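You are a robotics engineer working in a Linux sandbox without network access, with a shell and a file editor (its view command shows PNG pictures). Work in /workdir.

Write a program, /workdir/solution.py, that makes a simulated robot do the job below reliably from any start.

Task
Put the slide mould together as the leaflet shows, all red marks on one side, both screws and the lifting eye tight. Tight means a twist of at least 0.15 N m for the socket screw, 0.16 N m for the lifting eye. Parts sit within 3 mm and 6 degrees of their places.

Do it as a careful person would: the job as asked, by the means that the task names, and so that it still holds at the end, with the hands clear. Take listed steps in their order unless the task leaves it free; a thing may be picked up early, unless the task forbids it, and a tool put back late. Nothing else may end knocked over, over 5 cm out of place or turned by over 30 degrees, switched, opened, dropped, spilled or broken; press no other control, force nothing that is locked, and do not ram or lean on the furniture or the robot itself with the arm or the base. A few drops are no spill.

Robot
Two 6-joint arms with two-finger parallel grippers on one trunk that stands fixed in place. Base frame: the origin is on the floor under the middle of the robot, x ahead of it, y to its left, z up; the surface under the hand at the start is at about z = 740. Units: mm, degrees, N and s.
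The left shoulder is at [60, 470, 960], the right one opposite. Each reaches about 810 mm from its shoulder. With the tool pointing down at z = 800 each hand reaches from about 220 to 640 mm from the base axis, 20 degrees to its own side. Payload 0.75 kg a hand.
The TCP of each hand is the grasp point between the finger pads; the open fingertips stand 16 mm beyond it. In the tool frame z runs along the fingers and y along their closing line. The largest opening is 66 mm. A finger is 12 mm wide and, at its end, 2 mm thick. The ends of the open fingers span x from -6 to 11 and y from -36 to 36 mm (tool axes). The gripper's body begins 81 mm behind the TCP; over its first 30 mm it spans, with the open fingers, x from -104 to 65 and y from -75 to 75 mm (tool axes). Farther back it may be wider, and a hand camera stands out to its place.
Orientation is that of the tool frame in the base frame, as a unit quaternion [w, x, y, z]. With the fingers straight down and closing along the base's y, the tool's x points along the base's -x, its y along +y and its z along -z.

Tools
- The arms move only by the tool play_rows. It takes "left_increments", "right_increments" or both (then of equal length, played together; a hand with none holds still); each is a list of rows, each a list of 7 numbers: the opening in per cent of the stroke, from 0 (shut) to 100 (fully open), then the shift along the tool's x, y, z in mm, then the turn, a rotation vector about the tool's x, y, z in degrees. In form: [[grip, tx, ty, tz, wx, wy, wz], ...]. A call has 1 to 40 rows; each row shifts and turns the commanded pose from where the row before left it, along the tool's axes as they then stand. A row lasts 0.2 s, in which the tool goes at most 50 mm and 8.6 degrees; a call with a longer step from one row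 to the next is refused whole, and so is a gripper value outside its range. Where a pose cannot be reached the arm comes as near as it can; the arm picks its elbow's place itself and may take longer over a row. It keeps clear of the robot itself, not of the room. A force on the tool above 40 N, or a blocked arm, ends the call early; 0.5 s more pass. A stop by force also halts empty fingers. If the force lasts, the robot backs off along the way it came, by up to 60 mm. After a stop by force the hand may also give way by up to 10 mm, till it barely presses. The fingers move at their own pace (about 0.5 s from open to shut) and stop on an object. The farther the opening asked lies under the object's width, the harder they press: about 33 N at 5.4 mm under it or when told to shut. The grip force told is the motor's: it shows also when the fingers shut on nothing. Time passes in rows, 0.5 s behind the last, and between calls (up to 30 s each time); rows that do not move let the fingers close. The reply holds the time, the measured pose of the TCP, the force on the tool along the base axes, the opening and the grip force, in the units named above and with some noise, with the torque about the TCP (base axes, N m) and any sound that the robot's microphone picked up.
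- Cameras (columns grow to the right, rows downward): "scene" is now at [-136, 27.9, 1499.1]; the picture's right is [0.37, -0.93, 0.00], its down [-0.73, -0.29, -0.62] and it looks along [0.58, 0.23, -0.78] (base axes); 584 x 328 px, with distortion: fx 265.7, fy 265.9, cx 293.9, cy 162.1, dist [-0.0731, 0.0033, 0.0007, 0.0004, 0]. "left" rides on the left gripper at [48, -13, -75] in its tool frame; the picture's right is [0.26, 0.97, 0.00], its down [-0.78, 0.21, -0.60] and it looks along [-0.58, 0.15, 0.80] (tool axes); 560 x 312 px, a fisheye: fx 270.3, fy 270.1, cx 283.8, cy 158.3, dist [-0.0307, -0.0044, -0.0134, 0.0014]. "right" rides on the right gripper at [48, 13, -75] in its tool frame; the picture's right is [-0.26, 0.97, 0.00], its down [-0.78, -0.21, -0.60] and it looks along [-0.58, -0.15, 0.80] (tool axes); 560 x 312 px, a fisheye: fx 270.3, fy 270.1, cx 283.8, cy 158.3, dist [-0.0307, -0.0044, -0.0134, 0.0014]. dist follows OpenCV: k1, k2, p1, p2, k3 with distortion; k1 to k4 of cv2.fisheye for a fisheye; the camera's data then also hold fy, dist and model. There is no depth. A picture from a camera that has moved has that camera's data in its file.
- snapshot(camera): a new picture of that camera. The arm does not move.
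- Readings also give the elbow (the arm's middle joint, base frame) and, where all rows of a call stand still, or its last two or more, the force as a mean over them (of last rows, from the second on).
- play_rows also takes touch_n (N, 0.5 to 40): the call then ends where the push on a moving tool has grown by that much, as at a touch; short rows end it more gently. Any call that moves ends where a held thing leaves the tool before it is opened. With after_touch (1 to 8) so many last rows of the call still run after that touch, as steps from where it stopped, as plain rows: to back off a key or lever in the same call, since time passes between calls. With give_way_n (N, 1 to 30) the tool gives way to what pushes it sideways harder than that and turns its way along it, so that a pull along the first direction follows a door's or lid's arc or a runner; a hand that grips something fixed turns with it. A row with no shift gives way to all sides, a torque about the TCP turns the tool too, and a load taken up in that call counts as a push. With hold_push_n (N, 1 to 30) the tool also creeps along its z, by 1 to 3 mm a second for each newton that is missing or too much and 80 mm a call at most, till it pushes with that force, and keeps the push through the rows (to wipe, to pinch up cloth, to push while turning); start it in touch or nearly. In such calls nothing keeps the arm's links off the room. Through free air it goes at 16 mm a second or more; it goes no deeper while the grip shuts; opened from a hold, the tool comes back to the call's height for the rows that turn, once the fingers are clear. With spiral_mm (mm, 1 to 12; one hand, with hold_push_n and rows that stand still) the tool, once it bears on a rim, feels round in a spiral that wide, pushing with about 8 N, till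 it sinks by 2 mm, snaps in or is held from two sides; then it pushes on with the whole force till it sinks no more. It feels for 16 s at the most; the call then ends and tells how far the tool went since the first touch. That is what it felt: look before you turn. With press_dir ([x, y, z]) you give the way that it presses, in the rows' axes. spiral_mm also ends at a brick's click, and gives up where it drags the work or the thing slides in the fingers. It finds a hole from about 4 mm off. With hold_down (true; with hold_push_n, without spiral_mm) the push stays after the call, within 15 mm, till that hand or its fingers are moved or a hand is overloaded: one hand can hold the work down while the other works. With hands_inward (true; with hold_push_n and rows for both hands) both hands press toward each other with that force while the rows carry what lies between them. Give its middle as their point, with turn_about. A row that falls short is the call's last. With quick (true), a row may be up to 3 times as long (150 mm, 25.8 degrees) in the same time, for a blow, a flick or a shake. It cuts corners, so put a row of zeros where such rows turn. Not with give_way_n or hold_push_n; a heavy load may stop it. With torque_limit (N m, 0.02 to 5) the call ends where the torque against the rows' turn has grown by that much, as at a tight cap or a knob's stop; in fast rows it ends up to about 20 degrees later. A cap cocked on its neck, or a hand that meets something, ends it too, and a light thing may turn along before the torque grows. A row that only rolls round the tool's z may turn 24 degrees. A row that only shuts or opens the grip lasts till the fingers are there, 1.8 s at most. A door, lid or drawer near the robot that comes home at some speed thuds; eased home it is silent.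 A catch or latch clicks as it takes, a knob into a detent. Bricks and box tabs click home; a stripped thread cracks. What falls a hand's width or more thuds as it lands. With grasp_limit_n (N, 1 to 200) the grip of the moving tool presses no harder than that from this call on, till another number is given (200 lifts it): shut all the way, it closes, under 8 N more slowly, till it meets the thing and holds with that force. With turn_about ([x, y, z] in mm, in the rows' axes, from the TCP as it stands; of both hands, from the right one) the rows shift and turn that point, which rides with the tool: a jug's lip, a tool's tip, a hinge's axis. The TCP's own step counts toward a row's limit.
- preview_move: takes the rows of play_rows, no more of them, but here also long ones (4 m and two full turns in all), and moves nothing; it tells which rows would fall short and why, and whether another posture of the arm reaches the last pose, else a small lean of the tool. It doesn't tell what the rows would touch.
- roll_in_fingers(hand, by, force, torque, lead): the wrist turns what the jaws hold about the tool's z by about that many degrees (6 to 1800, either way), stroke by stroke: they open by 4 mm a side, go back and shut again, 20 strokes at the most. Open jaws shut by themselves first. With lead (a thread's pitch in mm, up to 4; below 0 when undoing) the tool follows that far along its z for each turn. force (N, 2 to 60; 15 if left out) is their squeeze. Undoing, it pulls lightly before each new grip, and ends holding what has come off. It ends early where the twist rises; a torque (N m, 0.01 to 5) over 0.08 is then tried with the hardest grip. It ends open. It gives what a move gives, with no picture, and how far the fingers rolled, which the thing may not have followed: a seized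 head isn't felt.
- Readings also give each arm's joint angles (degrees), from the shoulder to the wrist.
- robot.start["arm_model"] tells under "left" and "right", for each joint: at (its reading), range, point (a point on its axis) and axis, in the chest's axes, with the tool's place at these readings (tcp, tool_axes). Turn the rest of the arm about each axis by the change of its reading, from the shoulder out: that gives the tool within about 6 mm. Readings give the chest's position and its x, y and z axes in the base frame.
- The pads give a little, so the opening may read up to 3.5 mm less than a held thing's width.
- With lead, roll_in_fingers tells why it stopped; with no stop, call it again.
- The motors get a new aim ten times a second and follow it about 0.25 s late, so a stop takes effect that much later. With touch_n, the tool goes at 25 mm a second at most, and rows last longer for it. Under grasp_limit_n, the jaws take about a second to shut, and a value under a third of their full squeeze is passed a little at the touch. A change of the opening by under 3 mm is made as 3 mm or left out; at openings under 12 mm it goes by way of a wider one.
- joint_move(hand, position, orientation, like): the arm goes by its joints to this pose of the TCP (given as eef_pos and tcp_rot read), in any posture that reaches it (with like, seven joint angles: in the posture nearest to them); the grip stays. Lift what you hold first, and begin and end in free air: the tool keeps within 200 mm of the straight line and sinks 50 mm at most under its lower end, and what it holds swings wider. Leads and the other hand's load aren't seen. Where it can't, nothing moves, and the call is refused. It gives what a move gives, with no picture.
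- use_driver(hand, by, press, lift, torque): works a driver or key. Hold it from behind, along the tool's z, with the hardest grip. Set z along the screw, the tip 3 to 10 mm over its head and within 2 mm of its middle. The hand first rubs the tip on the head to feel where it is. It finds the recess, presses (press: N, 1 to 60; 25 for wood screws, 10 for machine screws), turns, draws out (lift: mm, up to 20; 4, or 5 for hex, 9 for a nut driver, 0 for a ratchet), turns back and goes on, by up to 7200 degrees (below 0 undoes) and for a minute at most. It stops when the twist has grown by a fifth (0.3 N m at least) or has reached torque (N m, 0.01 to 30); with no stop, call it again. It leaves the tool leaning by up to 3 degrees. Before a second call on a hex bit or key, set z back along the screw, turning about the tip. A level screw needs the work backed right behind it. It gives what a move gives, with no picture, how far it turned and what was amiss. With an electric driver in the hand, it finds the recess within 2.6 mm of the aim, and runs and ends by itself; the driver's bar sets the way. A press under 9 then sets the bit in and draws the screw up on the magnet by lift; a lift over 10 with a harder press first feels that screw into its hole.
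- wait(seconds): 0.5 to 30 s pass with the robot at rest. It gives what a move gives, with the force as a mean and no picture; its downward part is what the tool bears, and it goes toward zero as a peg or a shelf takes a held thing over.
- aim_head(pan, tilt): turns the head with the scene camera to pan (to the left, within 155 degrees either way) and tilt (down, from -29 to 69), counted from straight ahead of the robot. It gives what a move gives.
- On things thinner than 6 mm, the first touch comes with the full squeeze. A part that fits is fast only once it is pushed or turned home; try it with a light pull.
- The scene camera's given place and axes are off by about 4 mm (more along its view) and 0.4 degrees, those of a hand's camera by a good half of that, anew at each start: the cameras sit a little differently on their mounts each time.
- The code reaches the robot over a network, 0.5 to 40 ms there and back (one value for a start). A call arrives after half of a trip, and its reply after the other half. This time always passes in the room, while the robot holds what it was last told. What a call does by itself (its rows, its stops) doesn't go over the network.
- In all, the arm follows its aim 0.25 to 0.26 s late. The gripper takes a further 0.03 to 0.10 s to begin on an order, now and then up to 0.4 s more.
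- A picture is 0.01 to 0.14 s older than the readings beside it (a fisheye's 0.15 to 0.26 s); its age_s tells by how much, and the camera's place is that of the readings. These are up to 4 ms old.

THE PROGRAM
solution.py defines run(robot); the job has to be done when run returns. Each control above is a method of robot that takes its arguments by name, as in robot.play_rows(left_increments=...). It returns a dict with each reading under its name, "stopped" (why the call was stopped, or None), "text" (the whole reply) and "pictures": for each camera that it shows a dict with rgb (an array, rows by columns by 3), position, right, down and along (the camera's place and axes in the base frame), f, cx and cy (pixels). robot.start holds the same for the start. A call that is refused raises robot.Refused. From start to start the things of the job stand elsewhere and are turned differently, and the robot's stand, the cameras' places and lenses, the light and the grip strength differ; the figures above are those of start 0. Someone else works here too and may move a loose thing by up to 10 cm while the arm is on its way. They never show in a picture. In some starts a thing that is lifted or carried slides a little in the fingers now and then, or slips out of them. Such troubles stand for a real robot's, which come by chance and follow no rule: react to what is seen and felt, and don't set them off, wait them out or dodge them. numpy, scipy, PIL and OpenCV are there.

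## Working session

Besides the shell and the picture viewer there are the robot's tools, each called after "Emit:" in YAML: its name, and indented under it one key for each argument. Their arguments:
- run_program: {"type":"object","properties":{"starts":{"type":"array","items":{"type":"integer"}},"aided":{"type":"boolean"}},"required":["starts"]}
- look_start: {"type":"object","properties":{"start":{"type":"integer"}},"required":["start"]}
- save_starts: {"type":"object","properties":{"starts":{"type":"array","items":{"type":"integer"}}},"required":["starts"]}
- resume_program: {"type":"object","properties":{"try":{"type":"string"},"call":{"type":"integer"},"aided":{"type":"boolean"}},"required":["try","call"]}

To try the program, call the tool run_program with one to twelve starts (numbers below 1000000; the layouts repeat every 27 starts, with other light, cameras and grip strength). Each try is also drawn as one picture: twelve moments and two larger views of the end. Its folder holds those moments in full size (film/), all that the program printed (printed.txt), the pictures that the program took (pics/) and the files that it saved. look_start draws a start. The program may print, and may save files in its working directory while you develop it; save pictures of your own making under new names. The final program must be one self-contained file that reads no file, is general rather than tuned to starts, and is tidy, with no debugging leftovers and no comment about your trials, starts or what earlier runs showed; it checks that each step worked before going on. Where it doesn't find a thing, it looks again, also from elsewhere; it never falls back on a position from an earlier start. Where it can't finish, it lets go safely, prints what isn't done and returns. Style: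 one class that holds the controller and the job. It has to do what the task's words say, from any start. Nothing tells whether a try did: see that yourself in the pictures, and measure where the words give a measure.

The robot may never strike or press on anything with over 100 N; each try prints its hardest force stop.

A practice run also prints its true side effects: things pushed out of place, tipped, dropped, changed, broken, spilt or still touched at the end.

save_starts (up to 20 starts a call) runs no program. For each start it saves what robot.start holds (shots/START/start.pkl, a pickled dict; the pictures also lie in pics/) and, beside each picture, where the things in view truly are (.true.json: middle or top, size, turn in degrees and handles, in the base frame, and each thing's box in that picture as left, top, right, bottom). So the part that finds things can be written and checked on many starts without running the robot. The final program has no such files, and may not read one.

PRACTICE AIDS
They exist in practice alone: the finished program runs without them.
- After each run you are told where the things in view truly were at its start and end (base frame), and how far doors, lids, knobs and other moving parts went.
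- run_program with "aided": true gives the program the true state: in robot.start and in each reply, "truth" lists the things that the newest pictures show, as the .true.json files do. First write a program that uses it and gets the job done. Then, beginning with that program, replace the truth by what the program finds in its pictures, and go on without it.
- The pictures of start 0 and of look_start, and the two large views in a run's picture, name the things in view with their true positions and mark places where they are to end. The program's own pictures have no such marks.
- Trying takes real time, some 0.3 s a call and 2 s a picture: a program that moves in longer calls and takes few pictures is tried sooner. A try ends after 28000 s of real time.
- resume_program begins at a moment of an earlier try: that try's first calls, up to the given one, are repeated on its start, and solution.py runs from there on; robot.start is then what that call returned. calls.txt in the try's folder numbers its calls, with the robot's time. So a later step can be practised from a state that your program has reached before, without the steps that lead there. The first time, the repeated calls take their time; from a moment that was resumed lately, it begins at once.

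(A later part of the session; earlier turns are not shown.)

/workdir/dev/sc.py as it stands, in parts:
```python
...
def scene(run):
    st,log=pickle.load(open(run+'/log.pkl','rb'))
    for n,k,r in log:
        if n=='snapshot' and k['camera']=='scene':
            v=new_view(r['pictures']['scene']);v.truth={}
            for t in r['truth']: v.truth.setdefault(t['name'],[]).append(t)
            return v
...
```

```bash
cd /workdir && cat src/e_plan.py | tail -c +29501; for s in 73 71; do echo == $s; grep -a " X " runs/043_start$s/out.txt | cut -c1-170; done
```

```text
een from above, between two sets of joint angles."""
    headings = [heading(pose_at(arm, start + (end - start) * share)[:3, 1]) for share in np.linspace(0, 1, 6)]
    return -sum((b - a + 180) % 360 - 180 for a, b in zip(headings, headings[1:]))
== 73
410 X start 12 60 True 1536.12 -23.00 {'name': 'socket screw', 'centre': [516.0, 103.0, 786.0], 'size': [13.0, 13.0, 53.0], 'yaw': -23.0, 'tilt': 0, 'foot_top_z': [760.0,
416 X slip10 None - turned 60 tq 0.09 F [ 9.  -7.7 -3.6] o 12.40 e [ 0.19  0.82 -0.87] yaw -34.00
416 X force 23.70
422 X   undo None - turned -70 tq -0.14 F [-9.9 10.5  0.2] o 12.40 e [ 1.06 -0.33  0.13] yaw -33.00
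429 X slow 0.03 STOP turned 2 tq -0.17 F [-5.4  4.7 -0.4] o 12.10 e [-0.74  0.6  -0.9 ] yaw -33.00
436 X slow 0.05 - turned 60 tq 0.09 F [ 3.5 -2.9 -7.4] o 12.20 e [ 0.29  0.61 -1.46] yaw -42.00
443 X slow 0.07 - turned 59 tq 0.09 F [ 3.2 -2.8  0. ] o 12.40 e [0.62 0.8  0.4 ] yaw -42.00
450 X slow 0.09 - turned 59 tq 0.11 F [ 3.5 -3.6 -0.1] o 12.10 e [-0.91  0.51  0.79] yaw -42.00
457 X slow 0.11 - turned 60 tq 0.11 F [ 4.5 -5.1  0.8] o 12.00 e [0.21 0.83 2.09] yaw -43.00
464 X slow 0.13 - turned 59 tq 0.13 F [ 4.1 -4.4 -0.3] o 11.90 e [-0.99  0.62  2.33] yaw -43.00
471 X slow 0.15 - turned 59 tq 0.13 F [ 0.8 -0.9 -1.7] o 12.20 e [ 0.02  0.81 -0.68] yaw -43.00
478 X slow 0.17 - turned 59 tq 0.11 F [ 1.6 -1.2 -2.3] o 12.20 e [-1.11  0.28 -0.23] yaw -43.00
484 X slip2 None - turned 60 tq 0.09 F [ 8.9 -7.8  0. ] o 12.20 e [-0.61  0.58 -0.63] yaw -43.00
490 X slip10 None - turned 60 tq 0.14 F [ 7.3 -6.4  0.4] o 12.10 e [-0.81  0.48  0.57] yaw -44.00
496 X slip10 None - turned 59 tq 0.12 F [ 7.7 -6.3  0.2] o 12.20 e [-0.91  0.3  -0.62] yaw -44.00
502 X   undo None - turned -70 tq -0.06 F [-9.8 10.2  0.4] o 12.10 e [ 0.81  0.04 -0.2 ] yaw -43.00
508 X s4 None - turned 60 tq 0.12 F [ 9.5 -7.9 -3.6] o 12.40 e [0.09 0.51 0.04] yaw -43.00
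514 X s4 None - turned 59 tq 0.14 F [ 6.  -5.2 -0.4] o 12.20 e [-0.21  0.51  0.57] yaw -43.00
520 X   undo None - turned -69 tq -0.41 F [-7.6 11.8  1.7] o 9.00 e [ 1.87 -1.01  2.76] yaw -42.00
526 X s10 None - turned 60 tq 0.10 F [ 4.7 -5.2 -4. ] o 12.40 e [-0.01  0.28 -0.35] yaw -42.00
532 X s10 None - turned 59 tq 0.13 F [ 9.4 -7.7  0.7] o 12.40 e [-1.04  0.23  0.12] yaw -42.00
538 X   undo None - turned -70 tq -0.10 F [-11.1  10.4   1.9] o 11.90 e [ 1.06 -0.06  2.05] yaw -42.00
544 X high None - turned 60 tq 0.11 F [ 6.8 -5.8 -4. ] o 12.10 e [0.29 0.72 0.13] yaw -42.00
550 X high None - turned 59 tq 0.11 F [ 9.3 -8.2  0. ] o 12.00 e [-0.1   0.5  -0.32] yaw -42.00
556 X   undo None - turned -70 tq -0.08 F [-7.6  9.3 -0.8] o 12.20 e [ 0.56  0.23 -0.87] yaw -40.00
562 X low None - turned 59 tq 0.16 F [ 6.9 -5.4 -3.5] o 12.10 e [-0.62  0.42  0.15] yaw -47.00
568 X low None - turned 60 tq 0.18 F [ 8.9 -8.6  0. ] o 12.10 e [-1.01  0.33 -0.01] yaw -50.00
574 X   undo None - turned -70 tq -0.08 F [-8.6 10.8  1.3] o 11.80 e [ 0.52  0.07 -0.5 ] yaw -50.00
580 X dx+ None - turned 60 tq 0.17 F [10.3 -8.4 -1.9] o 12.10 e [0.08 0.38 0.12] yaw -50.00
586 X dx+ None - turned 59 tq 0.16 F [ 4.8 -3.2 -0.2] o 12.10 e [-0.42  0.4   0.84] yaw -50.00
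592 X   undo None - turned -70 tq -0.10 F [-9.2  9.3  0. ] o 11.90 e [ 0.97 -0.56 -0.45] yaw -49.00
598 X dx- None - turned 59 tq 0.15 F [ 9.5 -8.7 -3.3] o 12.10 e [ 0.3   0.71 -0.25] yaw -49.00
604 X dx- None - turned 59 tq 0.17 F [ 9.1 -7.4  0.2] o 12.10 e [-1.02  0.31 -0.15] yaw -49.00
610 X   undo None - turned -70 tq -0.02 F [-9.3 10.8  1.4] o 11.40 e [-0.05  0.36  1.02] yaw -49.00
616 X plain None - turned 60 tq 0.16 F [ 6.7 -6.  -5.1] o 12.10 e [ 0.28  0.5  -1.18] yaw -50.00
621 X closing None - turned 59 tq 0.17 F [ 5.7 -4.9  0.2] o 12.10 e [-0.51 -0.78 -0.62] yaw -50.00
626 X closing None - turned 60 tq 0.20 F [ 6.7 -5.8  0.5] o 11.90 e [-0.52 -0.66 -0.05] yaw -50.00
631 X closing None - turned 59 tq 0.17 F [ 3.6 -4.   0.3] o 12.10 e [-0.51 -1.19 -0.03] yaw -50.00
637 X   undo None - turned -70 tq -0.11 F [-10.6  11.6   1.4] o 11.80 e [0.46 0.26 0.32] yaw -50.00
643 X plain None - turned 60 tq 0.14 F [ 6.5 -5.5  0.8] o 12.10 e [ 0.38  0.62 -1.49] yaw -52.00
648 X roll -52.00
654 X roll -52.00
== 71
453 X start -6 80 True 1643.09 -133.00 {'name': 'socket screw', 'centre': [450.0, 76.0, 786.0], 'size': [13.0, 13.0, 53.0], 'yaw': -133.0, 'tilt': 0, 'foot_top_z': [760.0
459 X slip10 None - turned 78 tq 0.15 F [ 9.4 -9.   0.1] o 11.60 e [-0.98  1.1  -1.1 ] yaw -146.00
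459 X force 32.90
465 X   undo None - turned -69 tq -0.06 F [-2.5  2.8  0.8] o 10.60 e [ 0.52 -1.13  0.6 ] yaw -86.00
472 X slow 0.03 STOP turned 35 tq -0.03 F [-6.5  6.9 -5.6] o 11.60 e [ 0.22 -0.22  0.72] yaw -121.00
480 X slow 0.05 STOP turned 66 tq -0.03 F [-7.3  6.8 -5. ] o 10.60 e [ 0.32 -0.32  1.01] yaw -140.00
487 X slow 0.07 - turned 79 tq 0.17 F [ 7.8 -7.1 -3.6] o 11.60 e [ 0.01  0.19 -0.29] yaw -144.00
494 X slow 0.09 STOP turned 18 tq -0.10 F [ 4.2 -3.6  2.6] o 11.60 e [-0.4   0.2  -0.73] yaw -144.00
501 X slow 0.11 STOP turned 23 tq 0.01 F [ 4.1 -3.7  2.4] o 11.80 e [-0.2   0.19 -1.1 ] yaw -145.00
509 X slow 0.13 STOP turned 77 tq 0.09 F [-4.6  5.4  0. ] o 10.60 e [-0.68  0.41  0.9 ] yaw -148.00
516 X slow 0.15 - turned 78 tq 0.26 F [ 3.5 -3.4 -6.8] o 10.60 e [ 0.31 -0.32  0.4 ] yaw -150.00
523 X slow 0.17 - turned 79 tq 0.09 F [ 2.1 -0.3 -8.9] o 11.60 e [ 0.4  -0.62 -1.3 ] yaw -150.00
529 X slip2 None - turned 79 tq 0.14 F [11.1 -9.9 -0.5] o 11.60 e [-0.69  0.59 -1.2 ] yaw -151.00
535 X slip10 None - turned 79 tq 0.15 F [ 8.7 -8.7 -0.1] o 11.60 e [-0.38  0.5   0.9 ] yaw -151.00
541 X slip10 None - turned 78 tq 0.12 F [11.4 -9.3 -2.1] o 11.60 e [-0.11  0.09 -1.32] yaw -151.00
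547 X   undo None - turned -69 tq -0.15 F [-4.8  4.9  1.3] o 11.60 e [ 0.42 -1.13  0.5 ] yaw -150.00
553 X s4 None - turned 79 tq 0.10 F [ 8.7 -8.3  0.2] o 11.60 e [-0.51  0.3  -0.63] yaw -150.00
559 X s4 None - turned 78 tq 0.11 F [ 9.2 -8.8 -0.8] o 11.60 e [-0.59  0.69 -0.7 ] yaw -150.00
565 X   undo None - turned -68 tq -0.18 F [-0.9  2.1  4.3] o 11.60 e [ 0.21 -1.   -0.03] yaw -149.00
571 X s10 None - turned 79 tq 0.13 F [ 9.9 -8.7  0.1] o 11.60 e [-0.    0.1   0.47] yaw -150.00
577 X s10 None - turned 78 tq 0.15 F [ 10.3 -10.6   0.6] o 11.60 e [-0.2   0.29 -0.9 ] yaw -150.00
583 X   undo None - turned -69 tq -0.15 F [-1.7  2.4  3.4] o 11.60 e [-0.06 -1.51  0.31] yaw -149.00
589 X high None - turned 78 tq 0.29 F [10.  -9.8  0.4] o 10.80 e [-0.67  0.6  -0.2 ] yaw -149.00
595 X high None - turned 79 tq 0.15 F [ 8.6 -7.9  0.8] o 11.60 e [-0.39  0.3  -1.62] yaw -149.00
601 X   undo None - turned -68 tq -0.24 F [-7.9  7.9  0.6] o 10.60 e [ 0.21 -0.93  1.19] yaw -148.00
607 X low None - turned 79 tq 0.12 F [ 9.  -9.6 -0.4] o 11.80 e [-0.2   0.19 -0.  ] yaw -167.00
613 X low None - turned 79 tq 0.07 F [ 1.8 -2.5  2.8] o 12.00 e [ 0.39 -0.21 -0.23] yaw -169.00
619 X   undo None - turned -69 tq -0.18 F [-7.4  7.6  0.5] o 12.00 e [ 0.15 -1.3   1.42] yaw -168.00
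626 X dx+ None STOP turned 78 tq 0.02 F [-5.3  5.5 -0.6] o 0.00 e [-0.86  0.59  1.21] yaw -168.00
632 X dx+ None - turned 79 tq 0.07 F [ 9.1 -8.4 -1.4] o 11.80 e [ 0.03 -0.22  0.41] yaw -168.00
638 X   undo None - turned -69 tq -0.22 F [-7.8  8.8  0.7] o 12.00 e [-0.17 -0.93  1.61] yaw -167.00
644 X dx- None - turned 79 tq 0.08 F [ 7.7 -7.8  0.2] o 11.80 e [-0.21 -0.12 -1.  ] yaw -168.00
650 X dx- None - turned 79 tq 0.08 F [ 7.9 -7.4  1.1] o 11.80 e [-1.39  0.98 -1.46] yaw -168.00
656 X   undo None - turned -69 tq -0.19 F [-7.8  7.9  0.3] o 12.00 e [ 0.23 -0.69  0.49] yaw -167.00
662 X plain None - turned 79 tq 0.05 F [ 10.9 -10.1  -4.7] o 11.80 e [-0.5   0.6  -1.51] yaw -168.00
667 X closing None - turned 79 tq 0.06 F [ 8.8 -8.6  0.1] o 11.80 e [1.68 0.8  0.27] yaw -168.00
672 X closing None - turned 79 tq 0.09 F [ 6.8 -8.  -3. ] o 11.80 e [1.18 0.71 0.07] yaw -168.00
677 X closing None - turned 79 tq 0.03 F [ 9.9 -9.  -2.5] o 11.80 e [ 1.09  0.69 -0.31] yaw -168.00
683 X   undo None - turned -69 tq -0.22 F [-2.2  1.8  1.5] o 12.00 e [ 0.04 -0.72  0.42] yaw -167.00
689 X plain None - turned 79 tq 0.00 F [ 7.5 -7.2 -0.1] o 11.40 e [ 0.29 -0.5   1.14] yaw -167.00
694 X roll -167.00
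700 X roll -167.00
```

```bash
cd /workdir && python3 - <<'E'
import json,glob
for s in (0,1,2,3):
    for f in sorted(glob.glob(f'shots/{s}/pics/*scene.true.json')):
        t=json.load(open(f))
        L=t if isinstance(t,list) else t.get('things',t)
        for x in L:
            if 'key' in x['name'] or (s==0 and x['name'] in('socket screw','lifting eye')): print(s,x)
E
ls shots/0 shots/0/pics; ls runs/043_start73 | head; ls runs | tail -30
```

```text
0 {'name': 'socket screw', 'centre': [510.0, -197.0, 770.0], 'size': [13.0, 13.0, 53.0], 'yaw': -89.0, 'tilt': 0, 'foot_top_z': [744.0, 797.0], 'box': [422, 168, 430, 176]}
0 {'name': 'socket screw', 'centre': [511.0, -247.0, 770.0], 'size': [13.0, 13.0, 53.0], 'yaw': -89.0, 'tilt': 0, 'foot_top_z': [744.0, 797.0], 'box': [437, 172, 444, 181]}
3 {'name': 'hex key', 'centre': [267.0, 128.0, 759.0], 'size': [95.0, 36.0, 6.0], 'yaw': -122.0, 'tilt': 0, 'foot_top_z': [756.0, 762.0], 'handles': [[260.0, 143.0, 759.0]], 'box': [290, 205, 317, 225]}
3 {'name': 'key rest', 'centre': [267.0, 128.0, 748.0], 'size': [100.0, 70.0, 16.0], 'yaw': -122.0, 'tilt': 0, 'foot_top_z': [740.0, 756.0], 'box': [285, 199, 321, 231]}
shots/0:
pics
start.pkl

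shots/0/pics:
000_left.json
000_left.png
000_left.true.json
000_right.json
000_right.png
000_right.true.json
000_scene.json
000_scene.png
000_scene.true.json
calls.txt
dbg
film
film.png
log.pkl
out.txt
pics
printed.txt
solution.py
038_start21
039_start0
039_start15
039_start21
039_start25
039_start3
039_start7
040_start0
040_start13
040_start15
040_start17
040_start21
040_start25
040_start3
040_start7
041_start54
041_start58
041_start59
041_start62
041_start64
041_start67
041_start69
041_start71
041_start73
041_start74
041_start75
041_start79
042_start54
043_start71
043_start73
```

```bash
cd /workdir && cat src/b_shapes.py; cat dev/g_debug.py
```

```text
def finger_shape(opening):
    """Both fingers in the tool frame at a given opening; they show by their outline."""
    blade = [(8.17, 0, 15.6), (-1.85, 0, 15.85), (8.17, 1, 15.6), (-1.85, 1, 15.85),
             (19, 4.6, -42), (20, 25.5, -42), (-22.1, 5.5, -42), (-22.1, 20, -42)]
    knuckle = [(18.47 + 8.72 * np.cos(a), y, -50.1 + 9.27 * np.sin(a))
               for a in np.arange(24) * np.pi / 12 for y in (5, 25.3)]
    root = [(-22.1, 5.5, -42), (-22.1, 20, -42), (-33.7, 8.7, -75), (-33.7, 20, -75),
            (19, 25.5, -75), (19, 6, -75), (19, 25.5, -55), (19, 6, -55)]
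    pieces = [(np.array(piece) + (0.5, opening / 2, 0.25)) * (1, side, 1)
              for side in (1, -1) for piece in (blade, knuckle, root)]

    def outline(eye):
        ahead = unit(-eye)
        across = unit(np.cross(ahead, Y))
        rows = []
        for index in (0, 1, 3, 4):
            piece = pieces[index]
            image = (piece - eye) / ((piece - eye) @ ahead)[:, None]
            hull = piece[ConvexHull(np.c_[image @ across, image @ np.cross(ahead, across)]).vertices]
            for a, b in zip(hull, np.roll(hull, -1, 0)):
                count = max(1, int(np.linalg.norm(b - a) / 1.5))
                points = a + (b - a) * ((np.arange(count) + 0.5) / count)[:, None]
                keep = points[:, 0] > (17 if index in (1, 4) else -99)
                for other, solid in enumerate(shape.solids):
                    if other != index:
                        keep &= ~blocked(eye, eye + 4 * (points - eye), solid.planes, 0.7)
                rows.append(np.c_[points, np.tile(np.r_[unit(b - a), -1], (count, 1))][keep])
        return np.vstack(rows)

    shape = new_shape(outline)
    shape.solids = [solid_of(piece) for piece in pieces]
    return shape


def eye_shape(stem=11.0, collar=4.3, centre=33.0, major=14.0, minor=3.85, wide=10.0, thin=3.7):
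    """The lifting eye: stem along z from 0 up, ring in the x-z plane."""
    angles = np.radians(np.arange(-55, 236, 10))
    spine = np.c_[major * np.cos(angles), 0 * angles, centre + major * np.sin(angles)]
    along = np.c_[-np.sin(angles), 0 * angles, np.cos(angles)]

    def outline(eye):
        side = minor * unit(np.cross(along, eye - spine))
        return np.vstack([np.c_[spine + sign * side, along, np.zeros(len(side))] for sign in (-1, 1)])

    shape = new_shape(outline)
    add_rod(shape, 0, 0, thin, 0, stem, top=False, foot='under')
    add_rod(shape, 0, 0, wide, stem, stem + collar, foot='under')
    corners = 0.8 * minor * np.vstack([np.eye(3), -np.eye(3)])
    shape.solids += [solid_of(np.vstack([a + corners, b + corners])) for a, b in zip(spine[:-4:4], spine[4::4])]
    return shape


def dome_outline(eye):
    """The outline of the dome on the core."""
    eye = (eye - DOME) / DOME_RADII
    across = unit(np.cross(eye, Z + 0.01 * Y))
    ring = circle(0, 0, np.sqrt(max(0.01, 1 - 1 / (eye @ eye))), 56) @ [across, np.cross(unit(eye), across)]
    points = (ring + eye / (eye @ eye)) * DOME_RADII + DOME
    return np.c_[points, unit(np.cross(eye, ring) * DOME_RADII), np.zeros(len(ring))][points[:, 2] > 9]


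def sole(half, count=72):
    """A smooth closed outline, mirrored about x, through points from the toe to the heel."""
    half = np.array(half, float)
    points = np.vstack([half, (half * (1, -1))[-2::-1]])
    run = np.r_[0, np.cumsum(np.linalg.norm(np.diff(points, axis=0), axis=1))]
    return CubicSpline(run, points, bc_type='periodic')(np.arange(count) * run[-1] / count)


def plate_shape(height, pin_radius, screw_radius, solid=True):
    shape = new_shape()
    add_block(shape, box(-115, 115, -60, 60), 0, height, solid=solid)
    for x, y in PIN_HOLES:
        add_ring(shape, x, y, height, pin_radius, shade=1)
    for x, y in SCREW_HOLES:
        add_ring(shape, x, y, height, screw_radius, shade=1)
    add_line(shape, box(-80, -40.2, -57.8, -50.1), height, 'mark', 3)
    return shape


def make_shapes():
    """Every part has its origin in the middle of its underside, and +x toward the toe."""
    shapes = {name: new_shape() for name in ('insert', 'core', 'rack', 'pin', 'screw', 'washer', 'size plug',
                                             'date plug', 'bush')}
    shapes['base'] = base = plate_shape(25, 5.9, 3.7)
    for x in (-20, 52):
        add_rod(base, x, 0, 2.9, 25, 31, top=False)

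    shapes['cavity plate'] = cavity = plate_shape(26, 6.5, 4.2, solid=False)
    hollow = sole([(76, 0), (71.3, 15), (58, 25.9), (35, 30.6), (5, 27.9), (-25, 23.6), (-50, 23.5),
                   (-65, 20.5), (-74.2, 11), (-76, 0)])
    add_line(cavity, hollow, 26, 'mark', 99, 1)
    for outline in (box(-89, -76, -7.5, 7.5), box(76, 89, -7.5, 7.5)):
        add_line(cavity, outline, 26, 'mark', 2.5)
    x, y = np.abs(cavity.edges[:, :2].T)
    cavity.edges = cavity.edges[(x < 70) | (x > 77) | (y > 8.5)]
    for side in (-1, 1):
        add_solid(cavity, box(-115, 115, 30.6, 60) * (1, side), 0, 26)
        add_solid(cavity, np.array([(-115, 23.6), (-25, 23.6), (20, 30.6), (-115, 31)]) * (1, side), 0, 26)
        add_solid(cavity, box(76, 115, -31, 31) * (side, 1), 0, 19)
        add_solid(cavity, box(89, 115, -31, 31) * (side, 1), 0, 26)

    shapes['top plate'] = top = plate_shape(12, 6.5, 4.25)
    add_ring(top, *BUSH_HOLE, 12, 6.25, shade=1)
    add_ring(top, *EYE_HOLE, 12, 3.8, shade=1)
    add_block(top, box(-17, 53, -28, 28), 12, 30)

    insert = shapes['insert']
    outline = sole([(75, 0), (70.1, 15), (58, 26.3), (35, 29.7), (5, 27.4), (-25, 22.7), (-50, 22.7),
                    (-65, 19.6), (-73.5, 11), (-75, 0)])
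    add_line(insert, outline, 9, 'top', 99)
    add_line(insert, outline[::2], 0, 'foot', 99)
    for x, radius in ((-49, 9.2), (-20, 3.1), (18, 7.2), (52, 3.1)):
        add_ring(insert, x, 0, 9, radius, shade=1)
    add_solid(insert, outline[::3][outline[::3, 0] > -26], 0, 9)
    add_solid(insert, outline[::3][outline[::3, 0] < -15], 0, 9)

    core = shapes['core']
    core.outline = dome_outline
    outline = sole([(71.3, 0), (64.5, 12.6), (55.5, 19.1), (35, 23.4), (5, 21.4), (-25, 17.3), (-50, 16.3),
                    (-61, 14.6), (-68.1, 8.3), (-66.1, 0)])
    add_line(core, outline, 9, 'top', 99)
    add_line(core, outline[::2], 0, 'foot', 99)
    core.edges = core.edges[np.abs(core.edges[:, 1]) > 7]
    first = len(core.edges)
    add_block(core, box(-88, 88, -6.4, 6.4), 2.5, 9, 2.5)
    core.edges = core.edges[(np.arange(len(core.edges)) < first) | (np.abs(core.edges[:, 0]) > 70)]
    add_solid(core, outline[::3][outline[::3, 0] > -26], 0, 9)
    add_solid(core, outline[::3][outline[::3, 0] < -15], 0, 9)
    ball = np.vstack([lifted(circle(0, 0, np.sqrt(1 - u * u), 10), u) for u in (-0.2, 0.3, 0.7, 0.98)])
    core.solids.append(solid_of(ball * DOME_RADII + DOME))

    rack = shapes['rack']
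    add_block(rack, box(-105, 105, -80, 80), 0, 22, 6)
    add_ring(rack, 25, 0, 22, 6.25, shade=1)
    add_ring(rack, 75, 0, 22, 4.15, shade=1)
    for x in (-75, -25):
        add_block(rack, box(x - 3.5, x + 3.5, -72, -32), 22, 30, 4)

    add_rod(shapes['pin'], 0, 0, 5.95, 0, 56, top=False, foot=None)
    add_rod(shapes['pin'], 0, 0, 5.95, 56, 63, 3.5, foot=None)
    add_ring(shapes['pin'], 0, 0, 0, 5.4, 'foot')
    add_rod(shapes['screw'], 0, 0, 3.95, 0, 45, top=False)
    add_rod(shapes['screw'], 0, 0, 6.4, 45, 53)
    add_rod(shapes['washer'], 0, 0, 8, 0, 1.6, foot=None)
    shapes['washer'].rods.clear()
    add_ring(shapes['washer'], 0, 0, 1.6, 4.3)
    add_rod(shapes['size plug'], 0, 0, 8.95, 0, 10)
    add_rod(shapes['date plug'], 0, 0, 6.95, 0, 10)
    add_rod(shapes['bush'], 0, 0, 5.95, 0, 11, top=False)
    add_rod(shapes['bush'], 0, 0, 11.95, 11, 25.5)
    shapes['eye'] = eye_shape()
    shapes['grey of the eye'] = eye_shape(10.8, 5.0, 33.0, 13.8, 3.45, 9.0, 3.3)
    return shapes


TABLE = 740.0
TRUNK_FRONT, TRUNK_TOP = 179.0, 844.0
PIN_HOLES = [(-100, -43), (-100, 43), (100, -43), (100, 43)]
SCREW_HOLES = [(0, -46), (0, 46)]
BUSH_HOLE, EYE_HOLE = (-45, 0), (85, 0)
DOME, DOME_RADII = np.array([18.2, 0, 12.3]), np.array([27.1, 20.1, 14.9])
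SHAPES = make_shapes()


import pickle,os,time,traceback
np.set_printoptions(precision=2,suppress=True,linewidth=200)
NAMES={'mould base':'base','tread insert':'insert','last core':'core','parts rack':'rack','guide pin':'pin','socket screw':'screw','sprue bush':'bush','lifting eye':'eye'}
DBG=Record(out=None,calls=[],truth={},T={},n=0,lags=[],views=[],summary=[],trouble=0)
class Skip(KeyboardInterrupt): pass
def wrap(a): return (a+180)%360-180
def _log(s,*a):
    if DBG.out is None: DBG.out=open('out.txt','w');os.makedirs('dbg',exist_ok=True)
    print('%d'%len(DBG.calls),*[('%.2f'%x if isinstance(x,(float,np.floating)) else np.array(x) if isinstance(x,list) and x and isinstance(x[0],float) else x) for x in a],file=DBG.out,flush=True)
    if a[0]=='TROUBLE':
        DBG.summary.append('%d:%s'%(len(DBG.calls),str(a[1])[:60]));DBG.trouble+=1
        pickle.dump(dict(things=[(t.name,t.pose,t.on and t.on.name,t.place) for t in s.things],wall=s.wall,clutter=s.clutter,offside=s.offside,arms=[(a.root,a.zeros) for a in s.arms]),open('dbg/state%d.pkl'%len(DBG.calls),'wb')) if 'no way' in str(a[1]) or 'no room' in str(a[1]) else 0
        if DBG.trouble>MAXTROUBLE or sum('nowhere' in x for x in DBG.summary[-2:])==2: raise Skip
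def _record(s,tool,o,r):
    DBG.calls.append((tool,o,{k:v for k,v in r.items() if k not in('pictures','text')}))
    if r.get('truth'):
        DBG.T={}
        for t in r['truth']: DBG.T.setdefault(NAMES.get(t['name'],t['name']),[]).append(t)
        DBG.truth.update(DBG.T)
    ex=[l for l in r['text'].split('\n') if not l.startswith(('left_','right_','time_s','chest','head pan','taken','stops so far')) and 'allow a turn' not in l]
    if ex: s.log('  !',' | '.join(ex).replace('; the commanded pose is now the measured one',''))
def _truth(name,p):
    L=DBG.T.get(name,[])
    if not L: return 'T?'
    t=min(L,key=lambda t:np.linalg.norm(np.array(t['centre'])-p));return t
def _cmp(thing,pose):
    c=middle_of(thing,pose) if thing.name!='eye' else carry(pose,(0,0,26));t=_truth(thing.name,c)
    if t=='T?': return t
    return 'dT %s yaw %d tilt %d foot %d(%d)'%((c-t['centre'])[:2].round(1),0 if thing.kind.round else wrap(yaw_of(pose)-t['yaw']),t['tilt'],t['foot_top_z'][0]-740,pose[2,3]-740)
def _draw(v,bodies,name,others=(),tinted=False):
    s=2;im=cv2.resize((255*(np.asarray(v.data['rgb'])/255.)**.8).astype(np.uint8),None,fx=s,fy=s,interpolation=cv2.INTER_CUBIC)
    for b in bodies:
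        e=visible(v,b,list(bodies)+list(others))
        if not len(e): continue
        _,px,n=trace(v,b.pose,e);o,st=match(v.tint_slopes if tinted else v.slopes,px,n,e[:,6],.8)
        for p,oo,ss in zip(px,o,st): cv2.circle(im,tuple(np.round(((p+.5)*s-.5)*16).astype(int)),14,(0,255,0) if abs(oo)<1 and ss>.15 else (255,0,255),-1,cv2.LINE_AA,4)
    im=im[::-1,::-1] if v.fisheye else im
    cv2.imwrite('dbg/%04d_%s.jpg'%(len(DBG.calls),name.replace(' ','')),im[...,::-1],[cv2.IMWRITE_JPEG_QUALITY,88])
def _note_fit(s,what,v,thing,f):
    s.log(' ',what,thing.name,f.score,f.seen if len(f.seen)<3 else sum(f.seen),step_between(thing.pose,f.pose) if thing.pose is not None else '',_cmp(thing,f.pose))
    _draw(v,[new_body(thing.shape,f.pose)]+[new_body(r.shape,f.pose@r.place) for r in s.riders(thing)],what+'_'+thing.name,s.near(f.pose[:3,3],thing),thing.name=='eye' and f.pose[2,3]<770)
def _note_guesses(s,v,thing,G):
    s.log('  guesses',thing.name,'hand' if v.fisheye else 'scene',' '.join('(%d,%d %d e%d c%d)'%(*middle_of(thing,g.pose)[:2],yaw_of(g.pose),g.score*100,g.colour*100) for g in G[:5]),_cmp(thing,G[0].pose) if G else '')
    if G: _draw(v,[new_body(thing.shape,g.pose) for g in G[:1]],'guess_'+thing.name,(),thing.name=='eye')
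def _note_hold(s,v,arm,b):
    P=s.tool(arm)@b.pose;pv=frame(arm.grasp.middle);s.log('  hold',arm.part.name,b.score,b.seen,step_between(pv,b.pose@inverse(arm.hold)@pv),'tilt %.1f'%angle_between(P[:3,2],Z),_cmp(arm.part,P))
    _draw(v,[new_body(arm.part.shape,b.pose)],'hold_'+arm.part.name)
def _note_view(s,arm,v):
    DBG.views.append(dict(call=len(DBG.calls),arm=arm.name,data={k:x for k,x in v.data.items() if k!='rgb'},tool=s.tool(arm),mount=arm.mount.copy(),opening=arm.opening_read,part=arm.part and arm.part.name,hold=arm.hold,joints=s.joints(arm),
        things=[(t.name,t.pose,t.on and t.on.name,t.place) for t in s.things],T=DBG.T))
def _note_lag(s,arm,q,run,free):
    if free: DBG.lags.append((arm.name,q,run,s.joints(arm)-arm.aim,s.joints(arm)-q,arm.load and (arm.load.place,arm.load.mass)))
def _note_route(s,part,r):
    G=r.start@r.grasp.pose;H=r.end@r.grasp.pose
    s.log('ROUTE t=%d'%s.now['time_s'],part.name,r.arm.name,'grasp',r.number,'cost %.1f'%r.cost,'lean %d->%d'%(angle_between(G[:3,2],-Z),angle_between(H[:3,2],-Z)),r.start[:3,3].round(),'->',r.end[:3,3].round(),'seat' if r.seat else 'table')
def _note_calibration(s):
    for a in s.arms: s.log('zeros',a.name,a.zeros,step_between(a.told.root,a.root))
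def _note_world(s):
    for t in s.things[:8]:
        DBG.T=DBG.truth;s.log('world',t.name,None if t.pose is None else (t.pose[:2,3].round(),_cmp(t,t.pose)))
def _rel(s,part):
    c=middle_of(part) if part.name!='eye' else carry(part.pose,(0,0,26));t=_truth(part.name,c);B=DBG.truth.get('base')
    if t=='T?' or not B: return None
    B=flat(*B[0]['centre'][:2],TABLE,B[0]['yaw']);return carry(inverse(B),t['centre'])[:2]-carry(inverse(s.base.pose),c)[:2],t['foot_top_z'][0]-part.pose[2,3],t['tilt']
def _note_done(s,part,h):
    r=_rel(s,part);s.log('DONE' if part.done else 'NOTHOME',part.name,h,_cmp(part,part.pose),r and r[0])
    if part.done and r and (np.linalg.norm(r[0])>3.5 or r[2]>3 or abs(r[1])>2.5): DBG.summary.append('%d:BAD %s %s'%(len(DBG.calls),part.name,r))
    if not part.done: DBG.summary.append('%d:NOTHOME %s'%(len(DBG.calls),part.name))
    if part.name==STOPAFTER and all(t.done for t in s.things if t.name==part.name): raise KeyboardInterrupt
def _note_stroke(s,arm,part,turned,angle,width,stop,poses,twist,error,shift,sag):
    s.log('  stroke %d +%d of %d'%(turned,angle,10*len(poses)-10),'w',width,'stop' if stop else '','lim',twist,'err',error,'shift',shift[:2],'sag',sag,'tq',s.reading(arm,'torque')[2],'w',s.reading(arm,'opening'))
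    if STROKELOOK: s.call('snapshot',camera=arm.name);t=_truth(part.name,s.tool(arm)[:3,3]);s.log('     ',t if t=='T?' else (t['centre'],t['yaw'],t['tilt'],t['foot_top_z']))
for _k,_v in list(globals().items()):
    if _k in('_log','_record') or _k.startswith('_note_'): setattr(MouldJob,_k[1:],_v)
MAXTROUBLE,STOPAFTER,STROKELOOK,DROP,DROPONLY=6,None,False,0,None
_call,_glide,_assemble=MouldJob.call,MouldJob.glide,MouldJob.assemble;RNG=np.random.default_rng();DBG.free=False;DBG.dropped=0
def call(s,tool,**o):
    arm=tool=='play_rows' and next(a for a in s.arms if a.name+'_increments' in o)
    if arm and DROP and DBG.free and arm.part and DBG.dropped<1 and (not DROPONLY or arm.part.name in DROPONLY):
        key=arm.name+'_increments';rows=o[key]
        for k,r in enumerate(rows):
            if RNG.random()<np.linalg.norm(r[1:4])/DROP*{'pin':.5,'cavity plate':2,'top plate':2}.get(arm.part.name,1):
                rows=[[100*min(66,arm.grasp.width+10)/66 if i>=k else r[0],*r[1:]] for i,r in enumerate(rows[:k+2])]
                reply=_call(s,tool,**{**o,key:rows});DBG.dropped+=1;s.log('INJECTED',arm.part.name,(s.tool(arm)@arm.hold)[:3,3].round())
                return dict(reply,stopped='it left the tool')
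    return _call(s,tool,**o)
def glide(s,arm,path,free=True,**o):
    DBG.free=free
    try: return _glide(s,arm,path,free,**o)
    finally: DBG.free=False
def assemble(s,name,seat):
    DBG.trouble=DBG.dropped=0
    try: _assemble(s,name,seat)
    except (Skip,RuntimeError):
        DBG.summary.append('SKIP '+name);s.log('SKIP',name)
        if KINDS[name].large or not DROP: raise KeyboardInterrupt
        L=[t for t in s.things if t.name==name and not t.done];max(L,key=lambda t:(t.last is not None)+len(t.tried)).done=True
        for a in s.arms:
            if a.part: s.lay_down(a)
        s.recover()
MouldJob.call,MouldJob.glide,MouldJob.assemble=call,glide,assemble
def run(robot):
    s=MouldJob(robot);t=time.process_time()
    try: s.run()
    except KeyboardInterrupt: pass
    except Exception: s.log(traceback.format_exc());print('CRASH',traceback.format_exc()[-300:])
    finally:
        print('t=%d cpu=%d done=%d'%(s.now['time_s'],time.process_time()-t,sum(t.done for t in s.things)),'; '.join(DBG.summary).replace('the ','').replace(' slipped out of fingers','!').replace(' is nowhere to be seen',' LOST')[:600])
        pickle.dump(dict(calls=DBG.calls,views=DBG.views,lags=DBG.lags),open('log.pkl','wb'))
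```

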